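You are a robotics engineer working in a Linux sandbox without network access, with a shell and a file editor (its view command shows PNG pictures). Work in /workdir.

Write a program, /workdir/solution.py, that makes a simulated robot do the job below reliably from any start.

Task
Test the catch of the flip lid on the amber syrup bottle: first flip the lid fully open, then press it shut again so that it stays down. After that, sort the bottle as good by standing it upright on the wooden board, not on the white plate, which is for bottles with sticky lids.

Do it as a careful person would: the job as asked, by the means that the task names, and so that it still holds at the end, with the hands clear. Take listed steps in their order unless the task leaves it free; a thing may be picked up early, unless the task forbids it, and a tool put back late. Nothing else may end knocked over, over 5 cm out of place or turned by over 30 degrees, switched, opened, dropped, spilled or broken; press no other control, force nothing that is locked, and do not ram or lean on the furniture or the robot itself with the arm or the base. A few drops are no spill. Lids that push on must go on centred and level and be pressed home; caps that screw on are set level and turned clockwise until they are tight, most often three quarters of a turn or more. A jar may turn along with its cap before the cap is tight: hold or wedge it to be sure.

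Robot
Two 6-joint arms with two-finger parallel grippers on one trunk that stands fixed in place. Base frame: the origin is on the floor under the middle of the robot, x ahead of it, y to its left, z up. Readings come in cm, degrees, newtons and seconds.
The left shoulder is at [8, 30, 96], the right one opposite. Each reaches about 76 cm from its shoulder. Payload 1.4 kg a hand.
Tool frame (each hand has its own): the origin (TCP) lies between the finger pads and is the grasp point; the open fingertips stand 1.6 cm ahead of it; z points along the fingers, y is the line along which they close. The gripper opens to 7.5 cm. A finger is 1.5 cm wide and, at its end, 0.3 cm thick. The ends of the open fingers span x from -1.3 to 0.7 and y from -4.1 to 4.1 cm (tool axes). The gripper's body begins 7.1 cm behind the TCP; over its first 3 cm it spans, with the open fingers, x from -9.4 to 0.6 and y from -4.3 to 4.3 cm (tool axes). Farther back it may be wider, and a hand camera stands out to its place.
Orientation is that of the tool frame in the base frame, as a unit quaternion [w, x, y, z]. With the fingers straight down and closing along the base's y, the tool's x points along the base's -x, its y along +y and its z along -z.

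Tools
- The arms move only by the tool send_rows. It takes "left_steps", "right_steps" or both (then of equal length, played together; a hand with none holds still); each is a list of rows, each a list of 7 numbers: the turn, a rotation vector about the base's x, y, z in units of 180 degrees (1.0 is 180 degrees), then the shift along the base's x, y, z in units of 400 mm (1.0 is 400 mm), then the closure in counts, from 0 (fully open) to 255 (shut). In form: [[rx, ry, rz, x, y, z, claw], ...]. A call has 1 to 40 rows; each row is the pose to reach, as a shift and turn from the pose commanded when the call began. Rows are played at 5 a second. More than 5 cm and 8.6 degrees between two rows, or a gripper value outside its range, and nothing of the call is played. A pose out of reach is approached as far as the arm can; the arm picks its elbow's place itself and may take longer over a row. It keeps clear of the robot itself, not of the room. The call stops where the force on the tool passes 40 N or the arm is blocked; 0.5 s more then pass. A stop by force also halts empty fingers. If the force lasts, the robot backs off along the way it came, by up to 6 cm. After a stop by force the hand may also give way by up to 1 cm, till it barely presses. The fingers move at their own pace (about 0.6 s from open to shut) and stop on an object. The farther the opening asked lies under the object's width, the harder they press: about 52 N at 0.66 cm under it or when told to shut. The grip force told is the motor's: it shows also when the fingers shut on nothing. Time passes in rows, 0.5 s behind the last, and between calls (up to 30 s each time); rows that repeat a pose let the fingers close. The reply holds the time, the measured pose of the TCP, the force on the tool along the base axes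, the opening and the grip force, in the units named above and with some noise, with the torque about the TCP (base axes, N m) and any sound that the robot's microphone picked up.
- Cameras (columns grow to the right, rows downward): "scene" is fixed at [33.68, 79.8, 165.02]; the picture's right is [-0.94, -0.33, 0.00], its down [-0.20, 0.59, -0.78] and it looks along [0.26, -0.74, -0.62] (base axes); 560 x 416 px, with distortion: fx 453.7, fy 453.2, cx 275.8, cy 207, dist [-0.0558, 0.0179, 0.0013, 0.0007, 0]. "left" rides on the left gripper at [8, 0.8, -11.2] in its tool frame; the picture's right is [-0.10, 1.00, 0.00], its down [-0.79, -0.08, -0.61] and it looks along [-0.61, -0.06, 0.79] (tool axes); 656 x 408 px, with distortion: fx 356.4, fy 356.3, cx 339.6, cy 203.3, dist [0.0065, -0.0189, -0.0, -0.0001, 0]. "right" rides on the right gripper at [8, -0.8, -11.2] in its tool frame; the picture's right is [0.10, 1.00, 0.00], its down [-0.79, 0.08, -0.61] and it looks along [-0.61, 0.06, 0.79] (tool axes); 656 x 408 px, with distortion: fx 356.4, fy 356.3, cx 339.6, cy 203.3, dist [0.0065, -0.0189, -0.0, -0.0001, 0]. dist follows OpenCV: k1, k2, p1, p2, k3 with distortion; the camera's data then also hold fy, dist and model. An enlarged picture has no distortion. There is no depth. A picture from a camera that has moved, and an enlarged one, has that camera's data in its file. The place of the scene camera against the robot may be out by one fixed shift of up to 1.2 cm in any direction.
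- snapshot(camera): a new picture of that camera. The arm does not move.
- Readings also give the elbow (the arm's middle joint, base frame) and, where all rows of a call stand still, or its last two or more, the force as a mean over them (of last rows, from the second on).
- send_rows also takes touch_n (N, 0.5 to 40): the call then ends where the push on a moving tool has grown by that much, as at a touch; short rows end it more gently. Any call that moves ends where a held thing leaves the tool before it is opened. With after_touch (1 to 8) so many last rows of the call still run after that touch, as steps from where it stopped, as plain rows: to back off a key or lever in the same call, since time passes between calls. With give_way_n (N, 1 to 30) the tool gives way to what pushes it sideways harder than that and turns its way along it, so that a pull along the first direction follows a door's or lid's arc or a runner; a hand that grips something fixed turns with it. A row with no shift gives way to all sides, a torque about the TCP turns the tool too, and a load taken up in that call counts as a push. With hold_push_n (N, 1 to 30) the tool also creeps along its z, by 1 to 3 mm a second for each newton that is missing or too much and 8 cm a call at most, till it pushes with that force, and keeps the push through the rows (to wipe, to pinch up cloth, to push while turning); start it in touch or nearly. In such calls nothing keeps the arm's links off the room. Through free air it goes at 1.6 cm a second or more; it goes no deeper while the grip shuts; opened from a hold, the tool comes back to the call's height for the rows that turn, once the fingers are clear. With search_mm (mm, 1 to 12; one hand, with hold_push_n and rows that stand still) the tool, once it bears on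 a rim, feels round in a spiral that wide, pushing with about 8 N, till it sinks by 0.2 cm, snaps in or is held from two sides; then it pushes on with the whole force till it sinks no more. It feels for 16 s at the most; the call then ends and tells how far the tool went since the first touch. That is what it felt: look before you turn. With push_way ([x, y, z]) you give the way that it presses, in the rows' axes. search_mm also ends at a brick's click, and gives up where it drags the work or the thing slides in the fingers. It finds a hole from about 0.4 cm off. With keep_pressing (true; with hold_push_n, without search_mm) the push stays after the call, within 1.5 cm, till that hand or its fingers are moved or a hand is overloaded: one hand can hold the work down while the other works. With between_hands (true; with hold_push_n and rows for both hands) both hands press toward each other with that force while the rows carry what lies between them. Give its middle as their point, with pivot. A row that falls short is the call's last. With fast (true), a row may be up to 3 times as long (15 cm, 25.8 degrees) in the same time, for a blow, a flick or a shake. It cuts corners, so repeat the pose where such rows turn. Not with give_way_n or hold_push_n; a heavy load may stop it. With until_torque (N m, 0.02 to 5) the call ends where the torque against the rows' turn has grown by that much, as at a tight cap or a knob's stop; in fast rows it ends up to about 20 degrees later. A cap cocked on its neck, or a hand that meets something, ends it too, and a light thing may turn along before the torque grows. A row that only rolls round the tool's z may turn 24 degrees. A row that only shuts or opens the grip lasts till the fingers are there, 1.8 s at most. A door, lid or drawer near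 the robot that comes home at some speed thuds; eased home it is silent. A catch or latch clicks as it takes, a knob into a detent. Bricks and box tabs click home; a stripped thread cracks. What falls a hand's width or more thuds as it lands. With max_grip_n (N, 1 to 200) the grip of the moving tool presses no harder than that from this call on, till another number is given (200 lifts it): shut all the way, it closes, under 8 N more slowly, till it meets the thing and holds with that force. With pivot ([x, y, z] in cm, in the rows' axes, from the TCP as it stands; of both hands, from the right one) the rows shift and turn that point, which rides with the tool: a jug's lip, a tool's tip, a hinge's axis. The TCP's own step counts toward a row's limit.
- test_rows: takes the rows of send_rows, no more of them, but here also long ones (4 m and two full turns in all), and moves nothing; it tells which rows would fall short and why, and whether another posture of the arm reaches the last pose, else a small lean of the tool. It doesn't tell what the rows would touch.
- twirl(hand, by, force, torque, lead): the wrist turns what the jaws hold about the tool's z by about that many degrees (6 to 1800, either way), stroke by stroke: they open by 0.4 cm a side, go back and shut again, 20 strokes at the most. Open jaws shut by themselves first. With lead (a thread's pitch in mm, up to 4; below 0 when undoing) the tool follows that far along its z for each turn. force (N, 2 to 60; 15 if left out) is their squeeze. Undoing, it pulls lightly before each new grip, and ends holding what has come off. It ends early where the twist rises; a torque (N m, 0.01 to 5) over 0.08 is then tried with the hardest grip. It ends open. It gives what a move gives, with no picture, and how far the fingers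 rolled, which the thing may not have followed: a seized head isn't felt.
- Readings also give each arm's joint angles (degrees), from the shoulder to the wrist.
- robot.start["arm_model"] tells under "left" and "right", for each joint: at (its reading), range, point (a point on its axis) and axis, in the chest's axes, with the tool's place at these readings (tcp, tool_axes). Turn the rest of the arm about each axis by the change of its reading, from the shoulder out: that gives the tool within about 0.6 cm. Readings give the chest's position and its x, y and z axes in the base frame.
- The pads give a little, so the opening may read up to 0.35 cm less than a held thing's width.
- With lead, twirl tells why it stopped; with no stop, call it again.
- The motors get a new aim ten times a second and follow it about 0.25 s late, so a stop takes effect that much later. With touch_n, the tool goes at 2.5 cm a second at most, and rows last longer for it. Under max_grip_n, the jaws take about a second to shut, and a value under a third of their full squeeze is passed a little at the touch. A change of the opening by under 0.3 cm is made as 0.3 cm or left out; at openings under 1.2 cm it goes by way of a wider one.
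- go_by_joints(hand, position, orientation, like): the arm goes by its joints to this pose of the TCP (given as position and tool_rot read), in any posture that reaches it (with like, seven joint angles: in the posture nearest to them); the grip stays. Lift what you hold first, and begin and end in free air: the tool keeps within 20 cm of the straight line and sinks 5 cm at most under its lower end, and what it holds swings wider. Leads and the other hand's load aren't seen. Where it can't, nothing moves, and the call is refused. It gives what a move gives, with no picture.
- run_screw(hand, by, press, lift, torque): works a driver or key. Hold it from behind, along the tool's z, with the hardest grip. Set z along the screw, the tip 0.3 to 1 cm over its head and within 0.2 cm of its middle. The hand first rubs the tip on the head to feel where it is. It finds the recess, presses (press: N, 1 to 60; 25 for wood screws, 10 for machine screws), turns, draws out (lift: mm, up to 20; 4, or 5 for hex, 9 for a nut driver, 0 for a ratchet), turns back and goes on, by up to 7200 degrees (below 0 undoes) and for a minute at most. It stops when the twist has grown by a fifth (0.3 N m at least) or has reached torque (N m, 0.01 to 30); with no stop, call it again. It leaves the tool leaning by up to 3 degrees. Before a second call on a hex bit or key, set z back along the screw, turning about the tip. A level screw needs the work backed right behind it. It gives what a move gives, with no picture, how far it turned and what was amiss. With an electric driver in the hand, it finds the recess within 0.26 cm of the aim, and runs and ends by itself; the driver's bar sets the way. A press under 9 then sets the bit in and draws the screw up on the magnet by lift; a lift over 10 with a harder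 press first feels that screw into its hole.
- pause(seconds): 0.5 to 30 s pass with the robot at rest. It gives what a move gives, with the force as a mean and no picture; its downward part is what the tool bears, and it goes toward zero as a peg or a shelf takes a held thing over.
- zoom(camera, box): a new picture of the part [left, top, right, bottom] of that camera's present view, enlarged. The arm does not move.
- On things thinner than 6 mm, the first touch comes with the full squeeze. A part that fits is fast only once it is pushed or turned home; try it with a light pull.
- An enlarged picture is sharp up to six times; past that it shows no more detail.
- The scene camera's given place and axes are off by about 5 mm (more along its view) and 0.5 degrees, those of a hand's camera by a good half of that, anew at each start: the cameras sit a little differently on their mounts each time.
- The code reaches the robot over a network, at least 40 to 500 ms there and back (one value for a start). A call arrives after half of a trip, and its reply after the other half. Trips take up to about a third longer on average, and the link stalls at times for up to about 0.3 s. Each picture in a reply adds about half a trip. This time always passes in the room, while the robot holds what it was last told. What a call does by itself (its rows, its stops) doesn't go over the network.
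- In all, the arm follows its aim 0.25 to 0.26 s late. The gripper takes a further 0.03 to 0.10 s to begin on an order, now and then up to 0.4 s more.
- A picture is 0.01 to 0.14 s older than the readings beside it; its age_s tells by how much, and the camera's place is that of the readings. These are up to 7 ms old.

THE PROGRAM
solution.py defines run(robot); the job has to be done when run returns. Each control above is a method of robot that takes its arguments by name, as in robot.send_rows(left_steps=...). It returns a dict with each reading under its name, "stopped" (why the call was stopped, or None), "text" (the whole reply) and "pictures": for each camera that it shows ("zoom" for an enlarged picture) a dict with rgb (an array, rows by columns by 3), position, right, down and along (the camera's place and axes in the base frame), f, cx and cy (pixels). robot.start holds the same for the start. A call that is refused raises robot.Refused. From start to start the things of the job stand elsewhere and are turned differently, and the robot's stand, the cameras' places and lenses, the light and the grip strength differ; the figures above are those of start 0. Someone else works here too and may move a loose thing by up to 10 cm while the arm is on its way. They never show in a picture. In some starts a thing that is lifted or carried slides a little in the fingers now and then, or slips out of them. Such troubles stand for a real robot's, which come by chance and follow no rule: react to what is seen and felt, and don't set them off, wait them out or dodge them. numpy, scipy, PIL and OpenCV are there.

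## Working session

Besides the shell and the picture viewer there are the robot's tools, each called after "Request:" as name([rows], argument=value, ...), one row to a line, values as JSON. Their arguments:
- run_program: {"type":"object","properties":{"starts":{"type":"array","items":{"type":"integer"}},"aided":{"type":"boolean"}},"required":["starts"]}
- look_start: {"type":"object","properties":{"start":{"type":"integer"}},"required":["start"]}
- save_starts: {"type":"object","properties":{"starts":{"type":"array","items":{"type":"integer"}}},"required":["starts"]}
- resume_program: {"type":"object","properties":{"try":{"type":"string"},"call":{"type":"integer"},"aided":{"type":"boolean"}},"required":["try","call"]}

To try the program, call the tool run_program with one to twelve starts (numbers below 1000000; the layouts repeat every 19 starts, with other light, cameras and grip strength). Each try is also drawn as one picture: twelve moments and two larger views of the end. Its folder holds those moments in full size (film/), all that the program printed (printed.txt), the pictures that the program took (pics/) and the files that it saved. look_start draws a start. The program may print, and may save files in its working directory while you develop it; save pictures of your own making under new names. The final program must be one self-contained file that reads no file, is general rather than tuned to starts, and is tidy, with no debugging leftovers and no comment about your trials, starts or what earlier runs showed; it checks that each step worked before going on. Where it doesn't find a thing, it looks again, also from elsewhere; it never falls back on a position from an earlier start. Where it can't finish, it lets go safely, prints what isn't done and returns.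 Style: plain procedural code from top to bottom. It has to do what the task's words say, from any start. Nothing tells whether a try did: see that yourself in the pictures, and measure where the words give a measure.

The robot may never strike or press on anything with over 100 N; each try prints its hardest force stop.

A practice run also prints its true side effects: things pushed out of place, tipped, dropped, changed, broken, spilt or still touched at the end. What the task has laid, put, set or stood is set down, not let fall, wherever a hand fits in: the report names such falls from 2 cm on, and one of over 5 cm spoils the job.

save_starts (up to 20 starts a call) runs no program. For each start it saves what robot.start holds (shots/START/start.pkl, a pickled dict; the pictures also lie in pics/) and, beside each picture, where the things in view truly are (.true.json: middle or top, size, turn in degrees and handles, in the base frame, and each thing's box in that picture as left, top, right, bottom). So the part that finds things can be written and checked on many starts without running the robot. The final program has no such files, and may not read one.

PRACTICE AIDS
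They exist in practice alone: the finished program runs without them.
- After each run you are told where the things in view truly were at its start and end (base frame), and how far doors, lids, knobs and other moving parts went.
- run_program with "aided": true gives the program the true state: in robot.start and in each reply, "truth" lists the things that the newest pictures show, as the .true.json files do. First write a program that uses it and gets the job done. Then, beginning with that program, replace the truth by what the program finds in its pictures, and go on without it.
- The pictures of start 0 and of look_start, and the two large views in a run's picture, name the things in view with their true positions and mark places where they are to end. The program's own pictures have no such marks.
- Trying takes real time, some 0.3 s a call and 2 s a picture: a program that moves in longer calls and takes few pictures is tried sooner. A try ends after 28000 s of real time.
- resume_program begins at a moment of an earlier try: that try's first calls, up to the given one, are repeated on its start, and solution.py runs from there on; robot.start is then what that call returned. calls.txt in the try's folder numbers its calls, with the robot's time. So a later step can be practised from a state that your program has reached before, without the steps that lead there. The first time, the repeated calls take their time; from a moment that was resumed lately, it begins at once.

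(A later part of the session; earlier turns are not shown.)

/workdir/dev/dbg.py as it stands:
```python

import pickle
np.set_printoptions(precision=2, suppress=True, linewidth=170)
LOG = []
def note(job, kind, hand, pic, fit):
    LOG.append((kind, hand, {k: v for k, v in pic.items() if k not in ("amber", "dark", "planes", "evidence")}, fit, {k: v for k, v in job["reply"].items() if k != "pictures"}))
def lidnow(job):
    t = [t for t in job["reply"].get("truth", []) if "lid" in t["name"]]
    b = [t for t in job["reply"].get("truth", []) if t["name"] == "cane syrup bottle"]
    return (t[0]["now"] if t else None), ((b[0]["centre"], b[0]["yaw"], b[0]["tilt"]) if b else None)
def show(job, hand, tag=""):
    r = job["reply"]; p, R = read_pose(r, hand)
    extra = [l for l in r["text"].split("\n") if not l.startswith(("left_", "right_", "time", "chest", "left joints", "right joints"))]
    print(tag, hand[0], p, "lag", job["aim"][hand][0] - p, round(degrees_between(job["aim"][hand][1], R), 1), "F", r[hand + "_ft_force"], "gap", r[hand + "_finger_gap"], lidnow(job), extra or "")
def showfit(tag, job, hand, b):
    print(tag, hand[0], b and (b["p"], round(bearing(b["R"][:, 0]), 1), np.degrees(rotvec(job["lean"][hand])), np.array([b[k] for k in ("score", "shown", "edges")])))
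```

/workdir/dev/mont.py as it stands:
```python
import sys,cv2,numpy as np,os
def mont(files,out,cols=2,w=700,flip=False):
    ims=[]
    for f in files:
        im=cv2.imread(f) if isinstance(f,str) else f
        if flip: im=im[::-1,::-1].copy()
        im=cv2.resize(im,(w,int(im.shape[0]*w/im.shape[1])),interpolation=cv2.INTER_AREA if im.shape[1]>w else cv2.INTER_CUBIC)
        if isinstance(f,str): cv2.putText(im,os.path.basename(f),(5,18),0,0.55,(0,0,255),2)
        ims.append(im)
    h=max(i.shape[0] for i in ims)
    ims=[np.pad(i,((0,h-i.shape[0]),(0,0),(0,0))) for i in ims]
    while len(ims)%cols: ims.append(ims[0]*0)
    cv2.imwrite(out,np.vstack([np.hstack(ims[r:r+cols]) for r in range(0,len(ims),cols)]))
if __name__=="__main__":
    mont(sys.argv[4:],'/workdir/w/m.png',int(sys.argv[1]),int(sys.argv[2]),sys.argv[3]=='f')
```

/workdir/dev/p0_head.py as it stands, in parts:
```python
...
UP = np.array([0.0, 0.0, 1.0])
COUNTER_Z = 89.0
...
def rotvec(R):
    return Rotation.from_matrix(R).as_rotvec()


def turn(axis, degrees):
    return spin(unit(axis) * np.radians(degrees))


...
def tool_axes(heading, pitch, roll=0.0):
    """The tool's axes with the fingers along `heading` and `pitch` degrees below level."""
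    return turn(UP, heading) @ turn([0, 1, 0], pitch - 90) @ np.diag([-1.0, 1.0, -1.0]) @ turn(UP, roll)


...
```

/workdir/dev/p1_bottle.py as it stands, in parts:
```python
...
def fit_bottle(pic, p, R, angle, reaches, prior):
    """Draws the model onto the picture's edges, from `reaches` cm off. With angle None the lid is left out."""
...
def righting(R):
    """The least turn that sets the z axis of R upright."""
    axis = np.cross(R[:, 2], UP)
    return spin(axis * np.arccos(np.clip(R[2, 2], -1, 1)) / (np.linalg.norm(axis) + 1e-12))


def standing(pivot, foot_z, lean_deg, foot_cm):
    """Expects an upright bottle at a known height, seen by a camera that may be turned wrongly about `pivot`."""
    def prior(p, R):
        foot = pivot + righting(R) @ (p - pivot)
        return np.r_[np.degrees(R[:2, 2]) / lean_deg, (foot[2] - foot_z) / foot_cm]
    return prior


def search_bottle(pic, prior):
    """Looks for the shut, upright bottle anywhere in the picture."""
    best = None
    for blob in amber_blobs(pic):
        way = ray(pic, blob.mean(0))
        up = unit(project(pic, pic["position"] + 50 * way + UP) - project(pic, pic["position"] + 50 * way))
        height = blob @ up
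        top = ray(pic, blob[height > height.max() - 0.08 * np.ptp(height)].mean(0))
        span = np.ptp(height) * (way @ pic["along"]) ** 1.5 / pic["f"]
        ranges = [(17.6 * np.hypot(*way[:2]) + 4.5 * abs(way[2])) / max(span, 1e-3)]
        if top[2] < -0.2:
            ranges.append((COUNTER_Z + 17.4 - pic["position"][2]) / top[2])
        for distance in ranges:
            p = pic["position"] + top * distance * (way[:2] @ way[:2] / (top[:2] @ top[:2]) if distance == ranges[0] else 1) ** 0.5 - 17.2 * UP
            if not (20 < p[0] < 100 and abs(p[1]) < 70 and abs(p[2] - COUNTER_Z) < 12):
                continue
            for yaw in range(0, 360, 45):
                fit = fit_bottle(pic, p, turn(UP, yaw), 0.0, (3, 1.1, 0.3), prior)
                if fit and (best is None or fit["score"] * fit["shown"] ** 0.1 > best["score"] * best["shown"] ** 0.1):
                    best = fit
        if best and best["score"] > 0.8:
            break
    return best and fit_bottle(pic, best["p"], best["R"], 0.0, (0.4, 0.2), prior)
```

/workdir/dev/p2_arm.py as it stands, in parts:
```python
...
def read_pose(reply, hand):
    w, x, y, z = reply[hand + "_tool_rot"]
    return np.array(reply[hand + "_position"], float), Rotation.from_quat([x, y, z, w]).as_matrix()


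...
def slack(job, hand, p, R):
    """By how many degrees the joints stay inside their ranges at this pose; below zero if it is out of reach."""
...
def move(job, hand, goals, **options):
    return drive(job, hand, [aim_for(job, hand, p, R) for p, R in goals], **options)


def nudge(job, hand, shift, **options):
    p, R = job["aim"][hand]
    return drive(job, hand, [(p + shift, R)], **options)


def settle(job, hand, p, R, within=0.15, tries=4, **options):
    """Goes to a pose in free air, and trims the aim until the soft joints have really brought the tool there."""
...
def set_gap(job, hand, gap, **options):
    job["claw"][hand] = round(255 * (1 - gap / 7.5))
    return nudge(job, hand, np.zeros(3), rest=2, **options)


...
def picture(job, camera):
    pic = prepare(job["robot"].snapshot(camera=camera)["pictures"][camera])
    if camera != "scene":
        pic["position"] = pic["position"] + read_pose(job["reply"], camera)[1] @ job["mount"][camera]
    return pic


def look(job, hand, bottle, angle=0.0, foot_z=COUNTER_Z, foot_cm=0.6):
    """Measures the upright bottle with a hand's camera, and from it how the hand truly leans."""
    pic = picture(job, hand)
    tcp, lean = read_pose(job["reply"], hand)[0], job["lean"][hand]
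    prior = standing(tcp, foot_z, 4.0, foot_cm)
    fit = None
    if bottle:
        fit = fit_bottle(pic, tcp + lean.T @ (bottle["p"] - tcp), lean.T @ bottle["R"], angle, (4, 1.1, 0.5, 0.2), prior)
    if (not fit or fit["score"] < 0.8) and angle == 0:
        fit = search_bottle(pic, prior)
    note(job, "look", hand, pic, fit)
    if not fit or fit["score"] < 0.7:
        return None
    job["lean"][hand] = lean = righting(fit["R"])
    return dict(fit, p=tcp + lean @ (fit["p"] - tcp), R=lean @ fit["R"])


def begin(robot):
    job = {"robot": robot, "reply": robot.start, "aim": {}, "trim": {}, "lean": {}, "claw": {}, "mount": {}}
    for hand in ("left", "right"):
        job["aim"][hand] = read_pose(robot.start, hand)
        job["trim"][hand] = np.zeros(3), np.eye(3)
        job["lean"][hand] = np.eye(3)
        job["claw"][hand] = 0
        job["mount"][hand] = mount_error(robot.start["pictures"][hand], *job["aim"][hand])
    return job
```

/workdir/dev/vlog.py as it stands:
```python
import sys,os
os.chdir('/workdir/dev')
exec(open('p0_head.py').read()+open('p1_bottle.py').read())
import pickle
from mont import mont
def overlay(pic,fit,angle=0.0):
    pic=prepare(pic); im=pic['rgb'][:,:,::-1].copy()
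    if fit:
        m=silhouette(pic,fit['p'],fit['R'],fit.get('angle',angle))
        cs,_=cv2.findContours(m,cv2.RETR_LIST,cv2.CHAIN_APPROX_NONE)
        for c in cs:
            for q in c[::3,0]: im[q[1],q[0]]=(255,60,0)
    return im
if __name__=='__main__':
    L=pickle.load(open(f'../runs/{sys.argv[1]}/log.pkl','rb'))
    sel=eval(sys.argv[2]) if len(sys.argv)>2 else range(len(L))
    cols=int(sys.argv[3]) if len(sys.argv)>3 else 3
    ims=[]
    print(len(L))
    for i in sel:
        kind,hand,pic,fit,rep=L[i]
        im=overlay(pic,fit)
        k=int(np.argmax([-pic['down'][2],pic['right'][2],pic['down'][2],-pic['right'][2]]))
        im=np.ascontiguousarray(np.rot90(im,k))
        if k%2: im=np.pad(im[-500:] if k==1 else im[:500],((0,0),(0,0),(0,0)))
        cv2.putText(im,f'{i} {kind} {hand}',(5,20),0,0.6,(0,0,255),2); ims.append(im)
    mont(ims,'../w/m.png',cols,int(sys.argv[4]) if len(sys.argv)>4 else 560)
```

```bash
cd /workdir; cat runs/007_start8/printed.txt | cut -c1-330; cat shots/8/pics/000_scene.true.json | head -80; python3 -c "
import pickle
s=pickle.load(open('shots/8/start.pkl','rb'))
print(s['arm_model'])
"; nproc
```

```text
{'left': array([ 0.  , -0.04,  0.11]), 'right': array([ 0.1 , -0.35, -0.21])}
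 r [ 27.87 -29.9  110.02] lag [ 0.13 -0.1  -0.02] 0.5 F [0.4, -2.1, 4.7] gap 7.5 (-0.0, ([54.0, 5.2, 97.3], -48.0, 0)) 
 l [ 27.88  29.96 109.7 ] lag [0.12 0.04 0.3 ] 0.8 F [-0.6, 0.1, 1.3] gap 7.5 (-0.0, ([54.0, 5.2, 97.3], -48.0, 0)) 
scene l (array([53.86,  5.24, 89.  ]), np.float64(-49.3), array([0., 0., 0.]), array([0.9 , 1.  , 0.68]))
 l [ 44.54  16.07 102.02] lag [ 0.2  -0.21 -0.02] 0.4 F [1.9, 1.1, 2.1] gap 7.5 (-0.0, ([54.0, 5.2, 97.3], -48.0, 0)) 
look l (array([54.47,  4.58, 89.46]), np.float64(-48.6), array([ 1.03, -2.91,  0.  ]), array([0.94, 1.  , 0.7 ]))
 l [49.2  10.55 99.51] lag [ 0.22 -0.26 -0.11] 0.4 F [-2.9, 0.8, -0.8] gap 7.5 (-0.0, ([54.0, 5.2, 97.3], -48.0, 0)) 
look l (array([54.69,  4.01, 89.2 ]), np.float64(-59.6), array([ 4.59, -2.88,  0.  ]), array([0.81, 1.  , 0.57]))
 l [51.72  9.06 98.18] lag [-0.1   0.11 -0.47] 0.9 F [0.1, -0.5, 2.5] gap 7.5 (-0.0, ([54.0, 5.2, 97.3], -48.0, 0)) 
look l (array([53.91,  4.36, 89.63]), np.float64(-62.8), array([ 4.59, -2.88,  0.  ]), array([0.82, 0.88, 0.45]))
 l [54.25  4.65 98.11] lag [ 0.1  -0.14 -0.33] 0.9 F [-4.4, 2.1, 0.1] gap 7.5 (-0.0, ([54.0, 5.2, 97.3], -48.0, 0)) 
 l [54.28  4.66 98.1 ] lag [ 0.07 -0.15 -0.32] 0.6 F [-4.4, 1.5, 0.4] gap 4.46 (-0.0, ([53.9, 5.4, 97.4], -53.0, 2)) 
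 l [54.3   4.63 98.07] lag [ 0.05 -0.12 -0.79] 0.7 F [-4.0, 1.3, 3.8] gap 4.46 (-0.0, ([54.0, 5.3, 97.4], -53.0, 2)) 
 r [ 44.81  -1.79 105.27] lag [0.18 0.21 0.23] 0.7 F [-2.3, -1.4, 0.4] gap 0.0 (-0.0, ([54.0, 5.3, 97.4], -53.0, 2)) 
look r (array([72.33, 11.21, 89.46]), np.float64(115.8), array([-6.69, 10.8 ,  0.  ]), array([0.72, 0.4 , 0.18]))
 r [ 57.08   3.95 106.4 ] lag [0.18 0.21 0.25] 0.7 F [-12.3, -4.5, -0.8] gap 0.0 (-0.0, ([54.7, 6.1, 97.4], -51.0, 2)) ['right hand out of reach, approached as far as the arm can: row 10 (row 10: the arm is stretched; short by 1.0 cm and 5.0 degrees)']
look r (array([53.83,  6.09, 93.79]), np.float64(-49.6), array([0.15, 7.21, 0.  ]), array([0.83, 0.76, 0.49]))
 r [ 49.88   2.8  109.48] lag [-0.17 -0.07  1.92] 2.9 F [2.0, 0.3, -2.6] gap 0.0 (-0.0, ([54.7, 6.1, 97.4], -51.0, 2)) 
look r (array([76.97, 12.06, 89.45]), np.float64(5.3), array([ 5.63, 10.87,  0.  ]), array([0.74, 0.63, 0.28]))
 r [ 63.8    5.4  110.01] lag [-0.2  -0.08  1.85] 2.8 F [-10.6, -3.1, -0.4] gap 0.0 (-0.0, ([54.7, 6.0, 97.4], -51.0, 2)) ['right hand out of reach, approached as far as the arm can: row 6 (row 6: the arm is stretched; short by 2.1 cm and 4.0 degrees)']
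in r [ 63.9    5.57 108.92] lag [-0.33  0.04  2.94] 4.3 F [-10.6, -3.1, -1.4] gap 0.0 (-0.0, ([54.7, 6.0, 97.4], -52.0, 2)) 
in r [ 64.     5.78 106.74] lag [-0.46  0.13  5.12] 7.6 F [-35.7, -12.1, -6.6] gap 0.0 (-0.0, ([54.6, 6.0, 97.4], -52.0, 2)) 
in r [ 64.06   5.88 105.92] lag [-0.54  0.33  5.94] 8.6 F [-4.7, -2.2, -1.4] gap 0.0 (-0.0, ([54.6, 6.0, 97.4], -52.0, 2)) 
in r [ 63.88   6.08 106.94] lag [-0.39  0.43  4.92] 7.6 F [-9.7, -3.2, -0.6] gap 0.0 (-0.0, ([54.6, 6.0, 97.4], -52.0, 2)) 
in r [ 63.81   6.39 106.02] lag [-0.35  0.42  5.84] 9.2 F [-27.7, -9.9, -3.6] gap 0.0 (-0.0, ([54.6, 6.0, 97.4], -52.0, 2)) 
up r [ 64.08   6.45 103.25] lag [-0.2  -0.08  1.85] 2.8 F [12.7, 4.5, 0.3] gap 0.0 (-0.0, ([54.6, 6.0, 97.4], -52.0, 2)) ['stops so far: 1, the hardest at 40 N', 'stopped in row 2 (right hand): the force on the tool passed its limit at 40 N (the readings are from after the stop); the commanded pose is now the measured one']
up r [ 63.94   6.39 104.33] lag [-0.06 -0.02  1.17] 2.1 F [-6.3, -2.7, -1.7] gap 0.0 (-0.0, ([54.6, 6.0, 97.4], -52.0, 2)) ['stops so far: 1, the hardest at 40 N']
up r [ 63.95   6.35 102.66] lag [-0.2  -0.08  1.85] 2.8 F [12.7, 3.6, -0.1] gap 0.0 (-0.0, ([54.6, 6.0, 97.4], -52.0, 2)) ['stops so far: 2, the hardest at 40 N', 'stopped in row 3 (right hand): the force on the tool passed its limit at 40 N (the readings are from after the stop); the commanded pose is now the measured one']
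up r [ 63.91   6.31 102.44] lag [-0.16 -0.04  2.47] 3.2 F [-0.4, 0.0, -2.0] gap 0.0 (-0.0, ([54.6, 6.0, 97.4], -52.0, 2)) ['stops so far: 2, the hardest at 40 N']
up r [ 63.74   6.29 104.3 ] lag [ 0.01 -0.02  1.01] 1.8 F [-6.6, -2.2, -1.5] gap 0.0 (-0.0, ([54.6, 6.0, 97.4], -52.0, 2)) ['stops so far: 2, the hardest at 40 N']
up r [ 63.71   6.3  100.94] lag [-0.2  -0.08  1.85] 2.8 F [2.4, 1.1, -3.2] gap 0.0 (-0.0, ([54.6, 6.0, 97.4], -52.0, 2)) ['stops so far: 3, the hardest at 40 N', 'stopped in row 3 (right hand): the force on the tool passed its limit at 40 N (the readings are from after the stop); the commanded pose is now the measured one']
up r [ 63.55   6.28 104.21] lag [-0.04 -0.06 -1.02] 1.6 F [-8.3, -3.7, -1.1] gap 0.0 (-0.0, ([54.6, 6.0, 97.4], -52.0, 2)) ['stops so far: 3, the hardest at 40 N']
up r [ 63.42   6.27 104.02] lag [ 0.09 -0.05 -0.43] 0.9 F [-21.5, -7.7, -3.4] gap 0.0 (-0.0, ([54.6, 6.0, 97.4], -52.0, 2)) ['stops so far: 3, the hardest at 40 N']
up r [ 63.61   6.21 100.97] lag [-0.2  -0.08  1.85] 2.8 F [2.0, 1.0, -1.4] gap 0.0 (-0.0, ([54.6, 6.0, 97.4], -52.0, 2)) ['stops so far: 4, the hardest at 40 N', 'stopped in row 2 (right hand): the force on the tool passed its limit at 40 N (the readings are from after the stop); the commanded pose is now the measured one']
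up r [ 63.58   6.12 102.47] lag [-0.17  0.01  0.75] 1.7 F [-10.1, -3.1, -2.6] gap 0.0 (-0.0, ([54.6, 6.0, 97.4], -52.0, 2)) ['stops so far: 4, the hardest at 40 N']
 l [55.06  5.39 98.08] lag [-0.71 -0.88 -0.8 ] 2.4 F [-0.3, 0.6, 0.4] gap 4.46 (-0.0, ([54.6, 6.0, 97.4], -52.0, 2)) ['stops so far: 4, the hardest at 40 N']
{"time_s": 0.0, "things": [{"name": "cane syrup bottle flip lid", "centre": [54.0, 5.2, 106.1], "handles": [[52.4, 3.8, 105.8]], "moves": "turns", "axis": [-0.66, 0.75, 0.0], "pivot": [55.4, 6.5, 105.7], "now": -0.0, "shut_open": [0.0, 150.0], "box": [304, 270, 326, 288]}, {"name": "cane syrup bottle", "centre": [54.0, 5.2, 97.3], "size": [7.2, 4.6, 16.6], "yaw": -48.0, "tilt": 0, "foot_top_z": [89.0, 105.6], "box": [294, 281, 330, 345]}, {"name": "cutting board", "centre": [68.2, 35.1, 90.1], "size": [30.0, 20.0, 2.2], "yaw": -1.0, "tilt": 0, "foot_top_z": [89.0, 91.2], "box": [286, 193, 420, 260]}, {"name": "side plate", "centre": [60.0, -23.7, 90.0], "size": [20.0, 19.7, 2.0], "yaw": 0.0, "tilt": 0, "foot_top_z": [89.0, 91.0], "box": [337, 412, 395, 421]}, {"name": "dish cabinet drawer", "centre": [54.2, 2.5, 76.2], "handles": [[33.6, 2.5, 78.0]], "moves": "slides", "axis": [-1.0, 0.0, 0.0], "now": 0.0, "shut_open": [0.0, 39.0]}]}{'left': {'at': [0.29, 7.86, 0.0, 118.15, 53.79, 90.46, -0.26], 'range': [[-148.0, 173.0], [-88.0, 118.0], [0.0, 0.0], [2.0, 175.0], [-88.0, 88.0], [2.0, 178.0], [-118.0, 118.0]], 'point': [[6.0, 30.0, -4.09], [8.0, 29.99, 0.0], [8.0, 29.99, 0.0], [11.61, 29.97, 26.15], [34.96, 29.85, 16.6], [38.93, 29.84, 9.22], [35.0, 29.88, 5.67]], 'axis': [[0.0, 0.0, -1.0], [0.005, 1.0, 0.0], [0.0, 0.0, 0.0], [0.005, 1.0, 0.0], [0.005, 1.0, 0.0], [1.0, -0.005, 0.0034], [-0.0035, -0.0079, 1.0]], 'slides': [False, False, False, False, False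, False, False], 'tcp': [30.64, 30.03, -7.44], 'tool_axes': [[-1.0, 0.0094, -0.0034], [0.0094, 0.9999, 0.008], [0.0035, 0.0079, -1.0]]}, 'right': {'at': [-0.19, 7.81, 0.0, 118.31, 53.29, 89.66, -0.27], 'range': [[-148.0, 173.0], [-88.0, 118.0], [0.0, 0.0], [2.0, 175.0], [-88.0, 88.0], [2.0, 178.0], [-118.0, 118.0]], 'point': [[6.0, -30.0, -4.09], [8.0, -30.0, 0.0], [8.0, -30.0, 0.0], [11.59, -30.02, 26.16], [34.91, -30.09, 16.56], [38.94, -30.11, 9.2], [35.03, -30.07, 5.63]], 'axis': [[0.0, 0.0, 1.0], [0.0032, 1.0, 0.0], [0.0, 0.0, 0.0], [0.0032, 1.0, 0.0], [0.0032, 1.0, 0.0], [-0.9999, 0.0032, -0.0103], [0.0103, 0.0059, -0.9999]], 'slides': [False, False, False, False, False, False, False], 'tcp': [30.76, -30.0, -7.51], 'tool_axes': [[-0.9999, -0.0015, -0.0103], [-0.0016, 1.0, 0.0059], [0.0103, 0.0059, -0.9999]]}}
2
```

View /workdir/runs/007_start8/film.png

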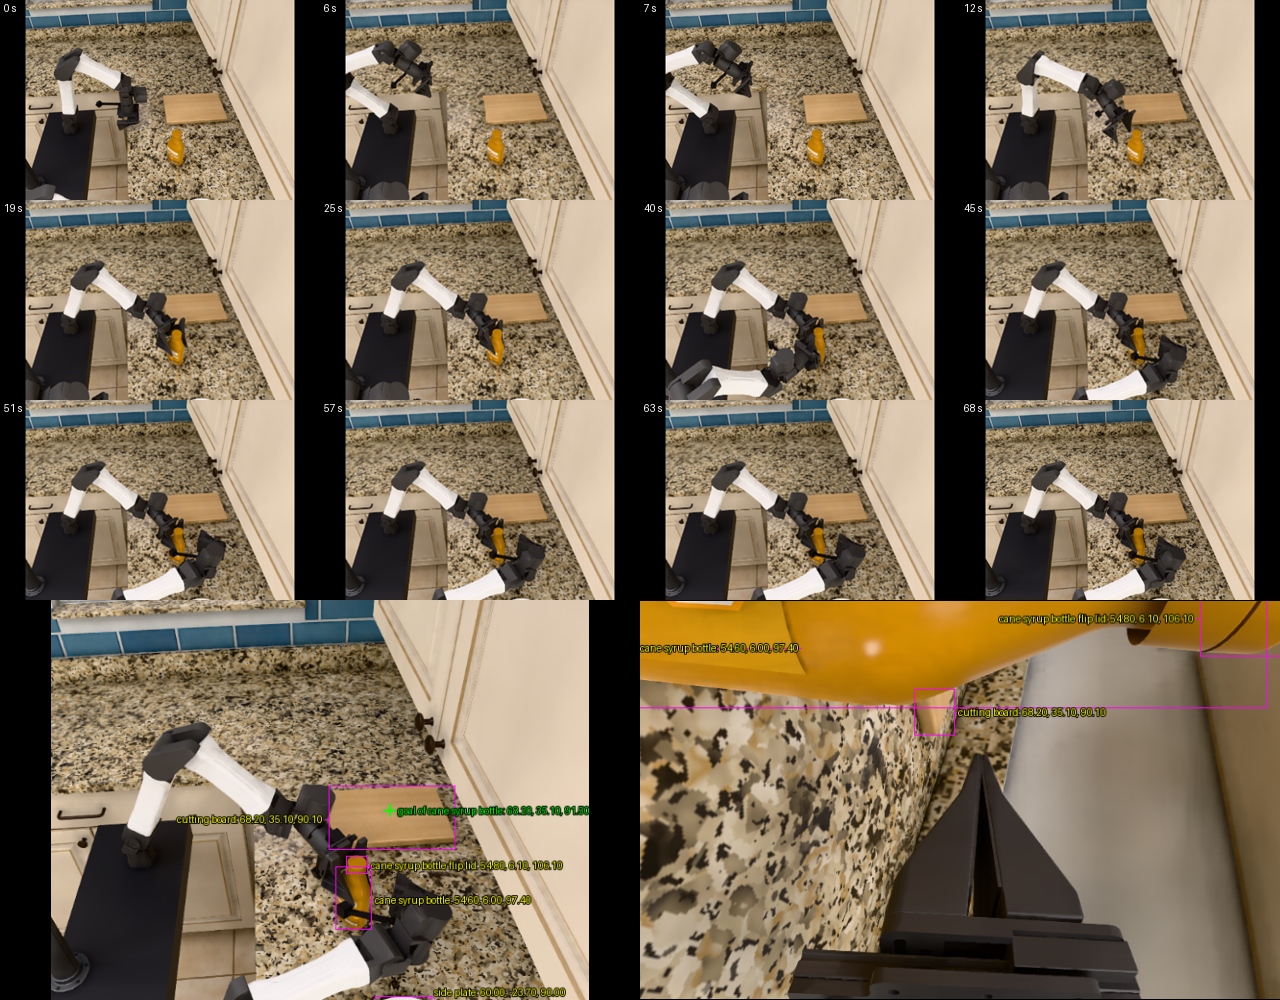

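```bash
cd /workdir/dev; cat > lib.py <<'EOF'
import os,pickle,json,types
os.chdir('/workdir/dev')
exec(open('p0_head.py').read()+open('p1_bottle.py').read()+open('p2_arm.py').read())
np.set_printoptions(precision=2, suppress=True, linewidth=200)
def load(s):
    st=pickle.load(open(f'../shots/{s}/start.pkl','rb'))
    things={}
    for c in ('left','right','scene'):
        for t in json.load(open(f'../shots/{s}/pics/000_{c}.true.json'))['things']: things[t['name']]=t
    return st,things
def fakejob(st): return {"robot":types.SimpleNamespace(start=st)}
EOF
cat > r1.py <<'EOF'
exec(open('/workdir/dev/lib.py').read())
import time
for s in range(19):
    st,T=load(s)
    g=lambda n:(T[n]['centre'][:2],T[n]['yaw']) if n in T else None
    print(s,g('cane syrup bottle'),g('cutting board'),g('side plate'),[ (n,t.get('handles')) for n,t in T.items() if 'drawer' in n][:1], [n for n in T if n not in('cane syrup bottle','cutting board','side plate','cane syrup bottle flip lid') and 'drawer' not in n])
job=fakejob(load(8)[0])
def at(p,yaw,point,H,pitch,roll=0,tip=0):
    B=turn(UP,yaw); R=B@tool_axes(H,pitch,roll)
    return np.array([*p,89])+B@np.array(point,float)-tip*R[:,2],R
t=time.time()
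for yaw in (-60,-75,-90):
  print('yaw',yaw)
  for y in (10,5,0,-5,-10,-15,-20):
    row=[]
    for x in (40,44,48,52,56):
        a=slack(job,'left',*at((x,y),yaw,[-1,0,10],0,18))
        b=slack(job,'right',*at((x,y),yaw,[-1,-2,16],131,0,90,1.6))
        c=slack(job,'right',*at((x,y),yaw,[-1,6,19],165,0,90,1.6))
        d=slack(job,'right',*at((x,y),yaw,[0,-1,18],115,45,0,1.6))
        row.append('%3d %3d %3d %3d'%(a,b,c,d))
    print('%4d'%y,' | '.join(row))
print(time.time()-t)
EOF
python3 r1.py
```

```text
0 ([61.3, -3.2], 38.0) ([59.1, 26.1], -116.0) ([70.0, -29.0], 0.0) [('dish cabinet drawer', [[33.6, 7.5, 78.0]])] []
1 ([50.7, -11.8], 96.0) ([63.1, 16.4], -159.0) ([57.1, -34.0], 0.0) [('dish cabinet drawer', [[38.6, 2.5, 78.0]])] []
2 ([48.8, -16.1], -90.0) ([55.1, 18.7], 132.0) ([50.4, -39.0], 0.0) [('dish cabinet drawer', [[33.6, -2.5, 78.0]])] []
3 ([48.8, -8.9], -102.0) ([68.7, 16.9], 167.0) ([63.1, -34.0], 0.0) [('dish cabinet drawer', [[28.6, 2.5, 78.0]])] []
4 ([43.7, -14.4], -177.0) ([52.9, 22.0], 93.0) ([48.1, -29.0], 0.0) [('dish cabinet drawer', [[28.6, 7.5, 78.0]])] []
5 ([50.0, 1.3], -99.0) ([59.7, 24.8], -79.0) ([65.0, -23.1], 0.0) [('dish cabinet drawer', [[38.6, 2.5, 78.0]])] []
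6 ([46.7, -11.4], -143.0) ([53.1, 17.6], 24.0) ([60.0, -38.5], 0.0) [('dish cabinet drawer', [[33.6, 2.5, 78.0]])] []
7 ([66.4, -10.0], 88.0) ([73.1, 15.3], -39.0) None [('dish cabinet drawer', [[33.6, 7.5, 78.0]])] []
8 ([54.0, 5.2], -48.0) ([68.2, 35.1], -1.0) ([60.0, -23.7], 0.0) [('dish cabinet drawer', [[33.6, 2.5, 78.0]])] []
9 ([66.3, -0.1], -29.0) ([68.0, 25.8], 64.0) ([60.0, -25.1], 0.0) [('dish cabinet drawer', [[33.6, 7.5, 78.0]])] []
10 ([45.5, -2.6], -20.0) ([53.9, 22.4], -58.0) ([60.0, -20.7], 0.0) [('dish cabinet drawer', [[33.6, 2.5, 78.0]])] []
11 ([57.9, -20.5], -49.0) ([58.6, 7.6], -85.0) ([55.3, -39.0], 0.0) [('dish cabinet drawer', [[33.6, -2.5, 78.0]])] []
12 ([62.3, -13.5], -31.0) ([56.6, 24.5], 107.0) ([55.0, -34.0], 0.0) [('dish cabinet drawer', [[33.6, 2.5, 78.0]])] []
13 ([59.2, -3.2], 50.0) ([55.7, 24.4], -68.0) ([60.0, -29.2], 0.0) [('dish cabinet drawer', [[33.6, -2.5, 78.0]])] []
14 ([45.4, -20.5], 79.0) ([57.5, 16.5], -128.0) ([48.3, -39.0], 0.0) [('dish cabinet drawer', [[33.6, -2.5, 78.0]])] []
15 ([51.9, -8.2], 84.0) ([50.4, 16.1], 120.0) ([48.2, -34.0], 0.0) [('dish cabinet drawer', [[28.6, 2.5, 78.0]])] []
16 ([54.9, 6.2], -5.0) ([65.3, 29.6], -72.0) ([55.0, -20.9], 0.0) [('dish cabinet drawer', [[28.6, 7.5, 78.0]])] []
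17 ([51.5, -16.3], 125.0) ([61.1, 12.3], 15.0) ([60.0, -34.2], 0.0) [('dish cabinet drawer', [[33.6, -2.5, 78.0]])] []
18 ([59.7, 0.6], -8.0) ([71.0, 30.4], 92.0) ([60.0, -23.1], 0.0) [('dish cabinet drawer', [[33.6, 2.5, 78.0]])] []
yaw -60
  10  36  28  12  37 |  43  28  10  27 |  42  28 -99  -2 |  41  28 -99 -99 |  40  28 -99 -99
   5  38  28   8  40 |  46  28   6  37 |  49  27 -99  28 |  47  27 -99 -99 |  46  27 -99 -99
   0  43  27   3  41 |  51  27   1  38 |  55  27 -30  34 |  53  27 -99  22 |  51  27 -99 -99
  -5  49  27 -99  40 |  57  27 -99  38 |  61  26  -4  35 |  59  25 -99  29 |  56  24 -99   1
 -10  57  19 -99  37 |  65  19 -99  36 |  66  18 -47  33 |  64  18 -99  29 |  58  18 -99  16
 -15  67   9 -99  33 |  71  10 -99  32 |  70  11 -99  30 |  60  11 -99  26 |  46  12 -99  18
 -20  72   0 -99  27 |  68   2 -99  27 |  58   3 -99  25 |  46   5 -99  22 |  29   6 -99  14
yaw -75
  10  28  28  26  36 |  27  28  24  27 |  26  28  23   2 |  26  28 -99 -99 |  25  28 -99 -99
   5  35  28  21  41 |  33  28  19  38 |  32  28  18  31 |  31  28   8   7 |  30  28 -99 -99
   0  42  28  16  43 |  40  28  14  41 |  38  28  13  38 |  36  28  12  29 |  35  28 -99 -99
  -5  49  25   9  43 |  46  28   8  42 |  43  28   8  40 |  41  28   7  36 |  39  28 -99  21
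 -10  54  22   3  42 |  51  27   3  42 |  48  27   2  40 |  46  27   2  37 |  44  27 -99  31
 -15  59  22 -99  39 |  56  27 -99  40 |  53  27 -99  39 |  50  27 -99  36 |  33  27 -99  32
 -20  63  16 -83  36 |  60  18 -99  37 |  51  19  -8  36 |  35  21 -47  34 |   7  22 -99  30
yaw -90
  10  17  28  28  29 |  17  28  28  17 |  16  28  28 -99 |  16  28  27 -99 |  16  28 -99 -99
   5  21  28  27  36 |  20  28  27  34 |  19  28  27  26 |  19  28  27 -99 |  18  28  20 -99
   0  26  24  27  40 |  25  28  27  39 |  24  28  27  37 |  22  28  26  28 |  22  28  25 -99
  -5  32  19  23  42 |  30  26  22  42 |  28  28  21  41 |  26  28  21  38 |  25  28  20  24
 -10  37  15  16  42 |  34  23  15  43 |  32  28  15  42 |  30  28  15  40 |  17  28  15  35
 -15  42  14   9  42 |  39  22   9  43 |  36  28   9  43 |  30  28   9  41 | -99  28  10  37
 -20  46  15   1  40 |  43  22   2  42 |  34  27   3  42 |   3  27   4  41 | -99  27   5  37
0.9635179042816162
```

```bash
cd /workdir/dev; python3 - <<'EOF'
s=open('p2_arm.py').read()
a=s.index('def look(job'); b=s.index('def begin(robot)')
new='''def seen_from(job, hand, bottle):
    """Where the hand's camera, which leans otherwise than it is read, should show the bottle."""
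    tcp, lean = read_pose(job["reply"], hand)[0], job["lean"][hand]
    return tcp + lean.T @ (bottle["p"] - tcp), lean.T @ bottle["R"]


def look(job, hand, bottle, foot_z=COUNTER_Z):
    """Measures the standing bottle with a hand's camera, and from it how the hand truly leans."""
    pic = picture(job, hand)
    tcp = read_pose(job["reply"], hand)[0]
    prior = standing(tcp, foot_z, 4.0, 0.6)
    fit = fit_bottle(pic, *seen_from(job, hand, bottle), 0.0, (4, 1.1, 0.5, 0.2), prior)
    if not sound(fit):
        fit = search_bottle(pic, prior)
    note(job, "look", hand, pic, fit)
    if not sound(fit) or fit["R"][2, 2] < np.cos(np.radians(10)):
        return None
    job["lean"][hand] = lean = righting(fit["R"])
    return dict(fit, p=tcp + lean @ (fit["p"] - tcp), R=lean @ fit["R"])


def look_close(job, hand, bottle, angle, reach):
    """Measures the held bottle from near by, where only a part of it shows."""
    pic = picture(job, hand)
    tcp, lean = read_pose(job["reply"], hand)[0], job["lean"][hand]
    p, R = seen_from(job, hand, bottle)

    def prior(q, S):
        return np.r_[np.degrees(rotvec(S @ R.T)) / 2.5, (q + 16 * S[:, 2] - p - 16 * R[:, 2]) / reach]

    fit = fit_bottle(pic, p, R, angle, (reach, 0.5, 0.2), prior)
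    note(job, "close", hand, pic, fit)
    return fit and dict(fit, p=tcp + lean @ (fit["p"] - tcp), R=lean @ fit["R"])


'''
s=s[:a]+new+s[b:]
open('p2_arm.py','w').write(s)
s=open('p1_bottle.py').read()
s=s.replace('''def search_bottle(pic, prior):''','''def sound(fit):
    return bool(fit) and fit["score"] > 0.62 and fit["edges"] > 0.5


def search_bottle(pic, prior):''').replace('best["score"] > 0.8:','best["score"] > 0.65:')
open('p1_bottle.py','w').write(s)
EOF
cat > e3.py <<'EOF'

def at(b, point, heading, pitch, roll=0.0, tip=(0, 0, 0)):
    R = b["R"] @ tool_axes(heading, pitch, roll)
    return b["p"] + b["R"] @ np.array(point, float) - R @ np.array(tip, float), R

def run(robot):
    try: main(robot)
    finally: pickle.dump(LOG, open("log.pkl", "wb"))

def main(robot):
    job = begin(robot)
    print(job["mount"])
    for hand, sy in (("right", -30), ("left", 30)):
        move(job, hand, [(np.array([27, sy, 103.]), tool_axes(0, 70)), (np.array([28, sy, 110.]), tool_axes(0, 45))]); show(job, hand)
    pic = picture(job, "scene")
    b = search_bottle(pic, standing(pic["position"], COUNTER_Z, 0.5, 0.5))
    b["R"] = righting(b["R"]) @ b["R"]; b["p"][2] = COUNTER_Z
    showfit("scene", job, "left", b)
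    settle(job, "left", *at(b, [-14, 0, 13], 0, 45), within=0.3); show(job, "left")
    b = look(job, "left", b); showfit("look", job, "left", b)
    settle(job, "left", *at(b, [-7, 0, 10], 0, 18), within=0.3); show(job, "left")
    showfit("look", job, "left", look_close(job, "left", b, 0, 2))
    settle(job, "left", *at(b, [-1.0, 0, 9.7], 0, 18), step=1.0); show(job, "left")
    set_gap(job, "left", 0, max_grip_n=60); show(job, "left")
    nudge(job, "left", 1.5 * UP, step=0.5); show(job, "left")
    b = {"p": np.array([47, -5, b["p"][2]]), "R": turn(UP, -85)}
    p, R = at(b, [-1.0, 0, 9.7], 0, 18)
    settle(job, "left", p + 1.2 * UP, R, step=1.5); show(job, "left")
    for k in range(8):
        nudge(job, "left", -0.4 * UP, rest=2); show(job, "left", "down")
    set_gap(job, "right", 0)
    E = (-0.7 - 0.87 * 1.0, 0, 0.6)
    for back, reach in ((6, 3), (2, 1.1)):
        settle(job, "right", *at(b, [0, -1.84 - back, 15.75], 131, 0, 90, E), within=0.1); show(job, "right")
        c = look_close(job, "right", b, 0, reach); showfit("look", job, "right", c); print("cap", c["p"] + 16.6 * c["R"][:, 2], np.degrees(c["R"][:2, 2]))
        if c["edges"] < 0.4: return
        b["p"] = c["p"] + 16.6 * c["R"][:, 2] - 16.6 * UP
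    p, R = at(b, [0, -1.84 - 0.7, 15.75], 131, 0, 90, E)
    settle(job, "right", p, R, within=0.1); show(job, "right")
    for k in range(5):
        nudge(job, "right", 0.3 * b["R"][:, 1], rest=2); show(job, "right", "in"); show(job, "left")
    note(job, "pic", "right", picture(job, "right"), None)
    for k in range(12):
        nudge(job, "right", 0.4 * UP, rest=2); show(job, "right", "up"); show(job, "left")
        if k % 3 == 2: note(job, "pic", "right", picture(job, "right"), None)
EOF
cat p0_head.py p1_bottle.py p2_arm.py dbg.py e3.py > ../solution.py
```

```text
(no output)
```

Request:
run_program(starts=[8], aided=true)

```text
start 8: the program ran to its end; ended at 82 s after 62 calls; force stops 0; side effects: syrup bottle is still touched; picture: runs/008_start8/film.png
truly, at the start (base frame, cm): cane syrup bottle flip lid middle [54.0, 5.2, 106.1], turned to -0.0 degrees (shut 0.0, open 150.0); cane syrup bottle middle [54.0, 5.2, 97.3], turned -48.0 degrees; cutting board middle [68.2, 35.1, 90.1], turned -1.0 degrees; side plate middle [60.0, -23.7, 90.0], turned 0.0 degrees; dish cabinet drawer middle [54.2, 2.5, 76.2], slid to 0.0 (shut 0.0, open 39.0)
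truly, at the end (base frame, cm): cane syrup bottle flip lid middle [49.3, -3.0, 106.1], turned to -0.0 degrees (shut 0.0, open 150.0); cane syrup bottle middle [49.7, -2.9, 97.4], turned -81.0 degrees; cutting board middle [68.2, 35.1, 90.1], turned -1.0 degrees; side plate middle [60.0, -23.7, 90.0], turned 0.0 degrees
truly, parts that move: cane syrup bottle flip lid turns from 0 (shut) to 150 (open) degrees: -0 at the start, -0 to -0 on the way, -0 at the end; dish cabinet drawer slides from 0 (shut) to 390 (open) mm: 0 at the start, 0 to 0 on the way, 0 at the end
8  -0.82] 5.3 F [2.8, 5.2, 1.5] gap 4.5 (-0.0, ([49.7, -2.9, 97.4], -81.0, 2)) 
up r [ 42.72  -3.32 106.68] lag [ 2.11 -1.11  0.16] 5.7 F [-7.0, -3.4, -1.8] gap 0.0 (-0.0, ([49.7, -2.9, 97.4], -81.0, 2)) 
 l [49.13 -2.87 99.61] lag [-2.12 -1.8  -0.82] 5.3 F [1.6, 4.8, 2.0] gap 4.5 (-0.0, ([49.7, -2.9, 97.4], -81.0, 2)) 
up r [ 42.75  -3.32 106.72] lag [ 2.08 -1.11  0.52] 5.6 F [-6.9, -2.8, -2.4] gap 0.0 (-0.0, ([49.7, -2.9, 97.4], -81.0, 2)) 
 l [49.13 -2.87 99.61] lag [-2.12 -1.8  -0.82] 5.3 F [2.8, 4.6, 3.3] gap 4.5 (-0.0, ([49.7, -2.9, 97.4], -81.0, 2)) 
up r [ 42.8   -3.33 106.76] lag [ 2.03 -1.1   0.88] 5.7 F [-6.6, -3.4, -2.1] gap 0.0 (-0.0, ([49.7, -2.9, 97.4], -81.0, 2)) 
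 l [49.13 -2.88 99.61] lag [-2.12 -1.79 -0.82] 5.3 F [1.3, 4.7, 2.5] gap 4.5 (-0.0, ([49.7, -2.9, 97.4], -81.0, 2)) 
up r [ 42.82  -3.33 106.8 ] lag [ 2.01 -1.1   1.24] 5.9 F [-6.0, -2.4, -3.4] gap 0.0 (-0.0, ([49.7, -2.9, 97.4], -81.0, 2)) 
 l [49.13 -2.88 99.61] lag [-2.12 -1.79 -0.82] 5.3 F [2.3, 5.5, 1.9] gap 4.5 (-0.0, ([49.7, -2.9, 97.4], -81.0, 2)) 
up r [ 42.86  -3.33 106.83] lag [ 1.97 -1.1   1.61] 6.2 F [-4.6, -0.6, -3.2] gap 0.0 (-0.0, ([49.7, -2.9, 97.4], -81.0, 2)) 
 l [49.14 -2.88 99.61] lag [-2.13 -1.79 -0.82] 5.3 F [1.0, 4.3, 3.0] gap 4.5 (-0.0, ([49.7, -2.9, 97.4], -81.0, 2)) 
up r [ 42.91  -3.39 106.87] lag [ 1.92 -1.04  1.97] 6.3 F [-6.6, -2.6, -3.6] gap 0.0 (-0.0, ([49.7, -2.9, 97.4], -81.0, 2)) 
 l [49.13 -2.89 99.61] lag [-2.12 -1.78 -0.82] 5.3 F [3.4, 5.1, 2.2] gap 4.5 (-0.0, ([49.7, -2.9, 97.4], -81.0, 2)) 
up r [ 43.01  -3.44 106.94] lag [ 1.82 -0.99  2.3 ] 6.5 F [-6.6, -1.9, -3.9] gap 0.0 (-0.0, ([49.7, -2.9, 97.4], -81.0, 3)) 
 l [49.13 -2.89 99.61] lag [-2.12 -1.78 -0.82] 5.2 F [2.5, 5.2, 2.6] gap 4.5 (-0.0, ([49.7, -2.9, 97.4], -81.0, 3)) 
up r [ 43.05  -3.45 106.98] lag [ 1.78 -0.98  2.66] 6.9 F [-5.9, -2.1, -3.9] gap 0.0 (-0.0, ([49.7, -2.9, 97.4], -81.0, 3)) 
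 l [49.13 -2.9  99.61] lag [-2.12 -1.77 -0.82] 5.2 F [3.0, 5.1, 1.9] gap 4.5 (-0.0, ([49.7, -2.9, 97.4], -81.0, 3)) 
up r [ 43.13  -3.51 107.07] lag [ 1.7  -0.92  2.97] 7.2 F [-5.3, -2.5, -5.6] gap 0.0 (-0.0, ([49.7, -2.9, 97.4], -81.0, 3)) 
 l [49.13 -2.9  99.61] lag [-2.12 -1.77 -0.82] 5.2 F [2.2, 4.3, 2.4] gap 4.5 (-0.0, ([49.7, -2.9, 97.4], -81.0, 3)) 
up r [ 43.17  -3.51 107.12] lag [ 1.66 -0.92  3.32] 7.6 F [-6.0, -1.7, -5.1] gap 0.0 (-0.0, ([49.7, -2.9, 97.4], -81.0, 3)) 
 l [49.13 -2.9  99.61] lag [-2.12 -1.77 -0.82] 5.1 F [2.5, 4.7, 1.3] gap 4.5 (-0.0, ([49.7, -2.9, 97.4], -81.0, 3))
```

```bash
cd /workdir; head -48 runs/008_start8/printed.txt | cut -c1-230; cd dev; python3 vlog.py 008_start8 "range(9)" 5 380
```

```text
{'left': array([ 0.  , -0.04,  0.11]), 'right': array([ 0.1 , -0.35, -0.21])}
 r [ 27.86 -29.9  110.01] lag [ 0.14 -0.1  -0.01] 0.6 F [-0.5, -1.8, 2.3] gap 7.5 (-0.0, ([54.0, 5.2, 97.3], -48.0, 0)) 
 l [ 27.85  29.96 109.73] lag [0.15 0.04 0.27] 0.8 F [-1.0, 1.2, 0.4] gap 7.5 (-0.0, ([54.0, 5.2, 97.3], -48.0, 0)) 
scene l (array([53.87,  5.24, 89.  ]), np.float64(-48.5), array([0., 0., 0.]), array([0.84, 1.  , 0.69]))
 l [ 44.59  15.72 102.02] lag [ 0.24 -0.27  0.08] 0.6 F [-3.8, 0.8, -2.5] gap 7.5 (-0.0, ([54.0, 5.2, 97.3], -48.0, 0)) 
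look l (array([54.47,  4.6 , 89.26]), np.float64(-47.8), array([ 1.6 , -2.61,  0.  ]), array([0.86, 1.  , 0.76]))
 l [49.83  9.72 99.41] lag [-0.11 -0.17 -0.5 ] 0.8 F [1.0, 0.9, 2.2] gap 7.5 (-0.0, ([54.0, 5.2, 97.3], -48.0, 0)) 
look l (array([53.97,  5.12, 89.07]), np.float64(-48.9), array([ 1.6 , -2.61,  0.  ]), array([0.76, 0.82, 0.62]))
 l [53.81  5.24 98.99] lag [ 0.09 -0.1  -0.27] 0.5 F [-5.7, 2.6, -0.9] gap 7.5 (-0.0, ([54.0, 5.2, 97.3], -48.0, 0)) 
 l [53.86  5.28 98.99] lag [ 0.04 -0.14 -0.27] 0.3 F [-3.4, 1.4, 0.3] gap 4.5 (-0.0, ([54.0, 5.2, 97.3], -48.0, 0)) 
 l [53.78  5.34 99.11] lag [ 0.12 -0.2   1.11] 1.0 F [-2.0, 0.9, -3.0] gap 4.5 (-0.0, ([53.9, 5.3, 97.4], -48.0, 1)) 
 l [46.74 -3.98 99.54] lag [ 0.27 -0.69  2.45] 5.1 F [-4.1, 1.3, -3.8] gap 4.5 (-0.0, ([47.0, -4.3, 97.5], -86.0, 1)) 
down l [46.76 -4.1  99.76] lag [ 0.25 -0.57  1.83] 4.1 F [0.0, 1.0, -2.1] gap 4.5 (-0.0, ([47.0, -4.3, 97.4], -85.0, 1)) 
down l [46.81 -4.12 99.76] lag [ 0.2  -0.55  1.43] 3.9 F [0.3, 0.4, -0.1] gap 4.5 (-0.0, ([47.1, -4.3, 97.4], -85.0, 1)) 
down l [46.86 -4.2  99.74] lag [ 0.15 -0.47  1.05] 3.4 F [-1.2, 1.0, 0.3] gap 4.5 (-0.0, ([47.2, -4.4, 97.4], -86.0, 1)) 
down l [46.86 -4.27 99.73] lag [ 0.15 -0.4   0.66] 2.6 F [-3.1, 1.9, 0.5] gap 4.5 (-0.0, ([47.2, -4.5, 97.4], -86.0, 1)) 
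down l [46.85 -4.29 99.72] lag [ 0.16 -0.38  0.27] 2.0 F [2.0, 0.1, 2.5] gap 4.5 (-0.0, ([47.2, -4.5, 97.4], -86.0, 1)) 
down l [46.84 -4.31 99.7 ] lag [ 0.17 -0.36 -0.11] 1.8 F [0.1, 1.2, 2.4] gap 4.5 (-0.0, ([47.2, -4.6, 97.4], -86.0, 1)) 
down l [46.83 -4.38 99.64] lag [ 0.18 -0.29 -0.45] 1.6 F [-0.6, 1.1, 4.1] gap 4.5 (-0.0, ([47.2, -4.6, 97.3], -86.0, 1)) 
down l [46.78 -4.43 99.61] lag [ 0.23 -0.24 -0.82] 1.0 F [0.2, 1.4, 3.7] gap 4.5 (-0.0, ([47.1, -4.7, 97.3], -86.0, 1)) 
 r [ 37.63  -5.01 104.73] lag [-0.05  0.09  0.24] 0.6 F [1.6, 0.0, -0.5] gap 0.0 (-0.0, ([47.1, -4.7, 97.3], -87.0, 1)) 
look r (array([46.93, -4.13, 91.07]), np.float64(-86.2), array([0., 0., 0.]), array([0.88, 0.63, 0.54]))
cap [ 45.54  -4.4  107.61] [-4.82 -0.96]
 r [ 40.09  -4.04 106.88] lag [ 0.46  0.07 -0.34] 0.9 F [-4.1, -3.3, 0.1] gap 0.0 (-0.0, ([47.2, -4.6, 97.3], -86.0, 1)) 
look r (array([47.2 , -4.18, 90.82]), np.float64(-86.2), array([0., 0., 0.]), array([0.87, 0.68, 0.46]))
cap [ 45.78  -4.36 107.36] [-4.9  -0.62]
 r [ 41.53  -3.71 106.73] lag [ 1.81 -0.85 -1.09] 5.6 F [-7.8, -5.2, 2.3] gap 0.0 (-0.0, ([48.4, -3.7, 97.3], -84.0, 1)) 
in r [ 41.75  -3.65 106.66] lag [ 1.89 -0.89 -1.02] 5.5 F [-9.7, -4.1, 1.8] gap 0.0 (-0.0, ([48.6, -3.6, 97.3], -83.0, 1)) 
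 l [48.18 -3.44 99.61] lag [-1.17 -1.23 -0.82] 3.5 F [0.9, 3.5, 2.6] gap 4.5 (-0.0, ([48.6, -3.6, 97.3], -83.0, 1)) 
in r [ 41.93  -3.61 106.64] lag [ 2.01 -0.9  -1.  ] 5.5 F [-11.2, -4.4, 2.8] gap 0.0 (-0.0, ([48.9, -3.4, 97.4], -83.0, 2)) 
 l [48.36 -3.33 99.61] lag [-1.35 -1.34 -0.82] 3.6 F [0.8, 4.2, 2.4] gap 4.5 (-0.0, ([48.9, -3.4, 97.4], -83.0, 2)) 
in r [ 42.13  -3.57 106.6 ] lag [ 2.11 -0.92 -0.96] 5.6 F [-11.0, -4.1, 1.7] gap 0.0 (-0.0, ([49.1, -3.3, 97.4], -82.0, 2)) 
 l [48.57 -3.21 99.61] lag [-1.56 -1.46 -0.82] 4.2 F [1.1, 4.4, 3.1] gap 4.5 (-0.0, ([49.1, -3.3, 97.4], -82.0, 2)) 
in r [ 42.4   -3.43 106.59] lag [ 2.13 -1.03 -0.95] 5.8 F [-11.6, -4.6, 1.0] gap 0.0 (-0.0, ([49.4, -3.1, 97.4], -82.0, 2)) 
 l [48.81 -3.05 99.6 ] lag [-1.8  -1.62 -0.81] 4.7 F [2.9, 3.9, 2.5] gap 4.5 (-0.0, ([49.4, -3.1, 97.4], -82.0, 2)) 
in r [ 42.61  -3.37 106.55] lag [ 2.22 -1.06 -0.91] 6.0 F [-11.6, -4.6, 1.4] gap 0.0 (-0.0, ([49.6, -3.0, 97.4], -81.0, 2)) 
 l [49.03 -2.93 99.61] lag [-2.02 -1.74 -0.82] 5.2 F [2.1, 5.4, 2.3] gap 4.5 (-0.0, ([49.6, -3.0, 97.4], -81.0, 2)) 
up r [ 42.7   -3.33 106.58] lag [ 2.13 -1.1  -0.54] 5.8 F [-9.4, -3.3, 0.3] gap 0.0 (-0.0, ([49.7, -2.9, 97.4], -81.0, 2)) 
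 l [49.12 -2.87 99.61] lag [-2.11 -1.8  -0.82] 5.3 F [2.4, 5.9, 1.5] gap 4.5 (-0.0, ([49.7, -2.9, 97.4], -81.0, 2)) 
up r [ 42.72  -3.33 106.62] lag [ 2.11 -1.1  -0.18] 5.7 F [-9.4, -3.7, -1.5] gap 0.0 (-0.0, ([49.7, -2.9, 97.4], -81.0, 2)) 
 l [49.13 -2.87 99.61] lag [-2.12 -1.8  -0.82] 5.3 F [2.8, 5.2, 1.5] gap 4.5 (-0.0, ([49.7, -2.9, 97.4], -81.0, 2)) 
up r [ 42.72  -3.32 106.68] lag [ 2.11 -1.11  0.16] 5.7 F [-7.0, -3.4, -1.8] gap 0.0 (-0.0, ([49.7, -2.9, 97.4], -81.0, 2)) 
 l [49.13 -2.87 99.61] lag [-2.12 -1.8  -0.82] 5.3 F [1.6, 4.8, 2.0] gap 4.5 (-0.0, ([49.7, -2.9, 97.4], -81.0, 2)) 
up r [ 42.75  -3.32 106.72] lag [ 2.08 -1.11  0.52] 5.6 F [-6.9, -2.8, -2.4] gap 0.0 (-0.0, ([49.7, -2.9, 97.4], -81.0, 2)) 
 l [49.13 -2.87 99.61] lag [-2.12 -1.8  -0.82] 5.3 F [2.8, 4.6, 3.3] gap 4.5 (-0.0, ([49.7, -2.9, 97.4], -81.0, 2)) 
up r [ 42.8   -3.33 106.76] lag [ 2.03 -1.1   0.88] 5.7 F [-6.6, -3.4, -2.1] gap 0.0 (-0.0, ([49.7, -2.9, 97.4], -81.0, 2)) 
 l [49.13 -2.88 99.61] lag [-2.12 -1.79 -0.82] 5.3 F [1.3, 4.7, 2.5] gap 4.5 (-0.0, ([49.7, -2.9, 97.4], -81.0, 2)) 
up r [ 42.82  -3.33 106.8 ] lag [ 2.01 -1.1   1.24] 5.9 F [-6.0, -2.4, -3.4] gap 0.0 (-0.0, ([49.7, -2.9, 97.4], -81.0, 2)) 
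9
```

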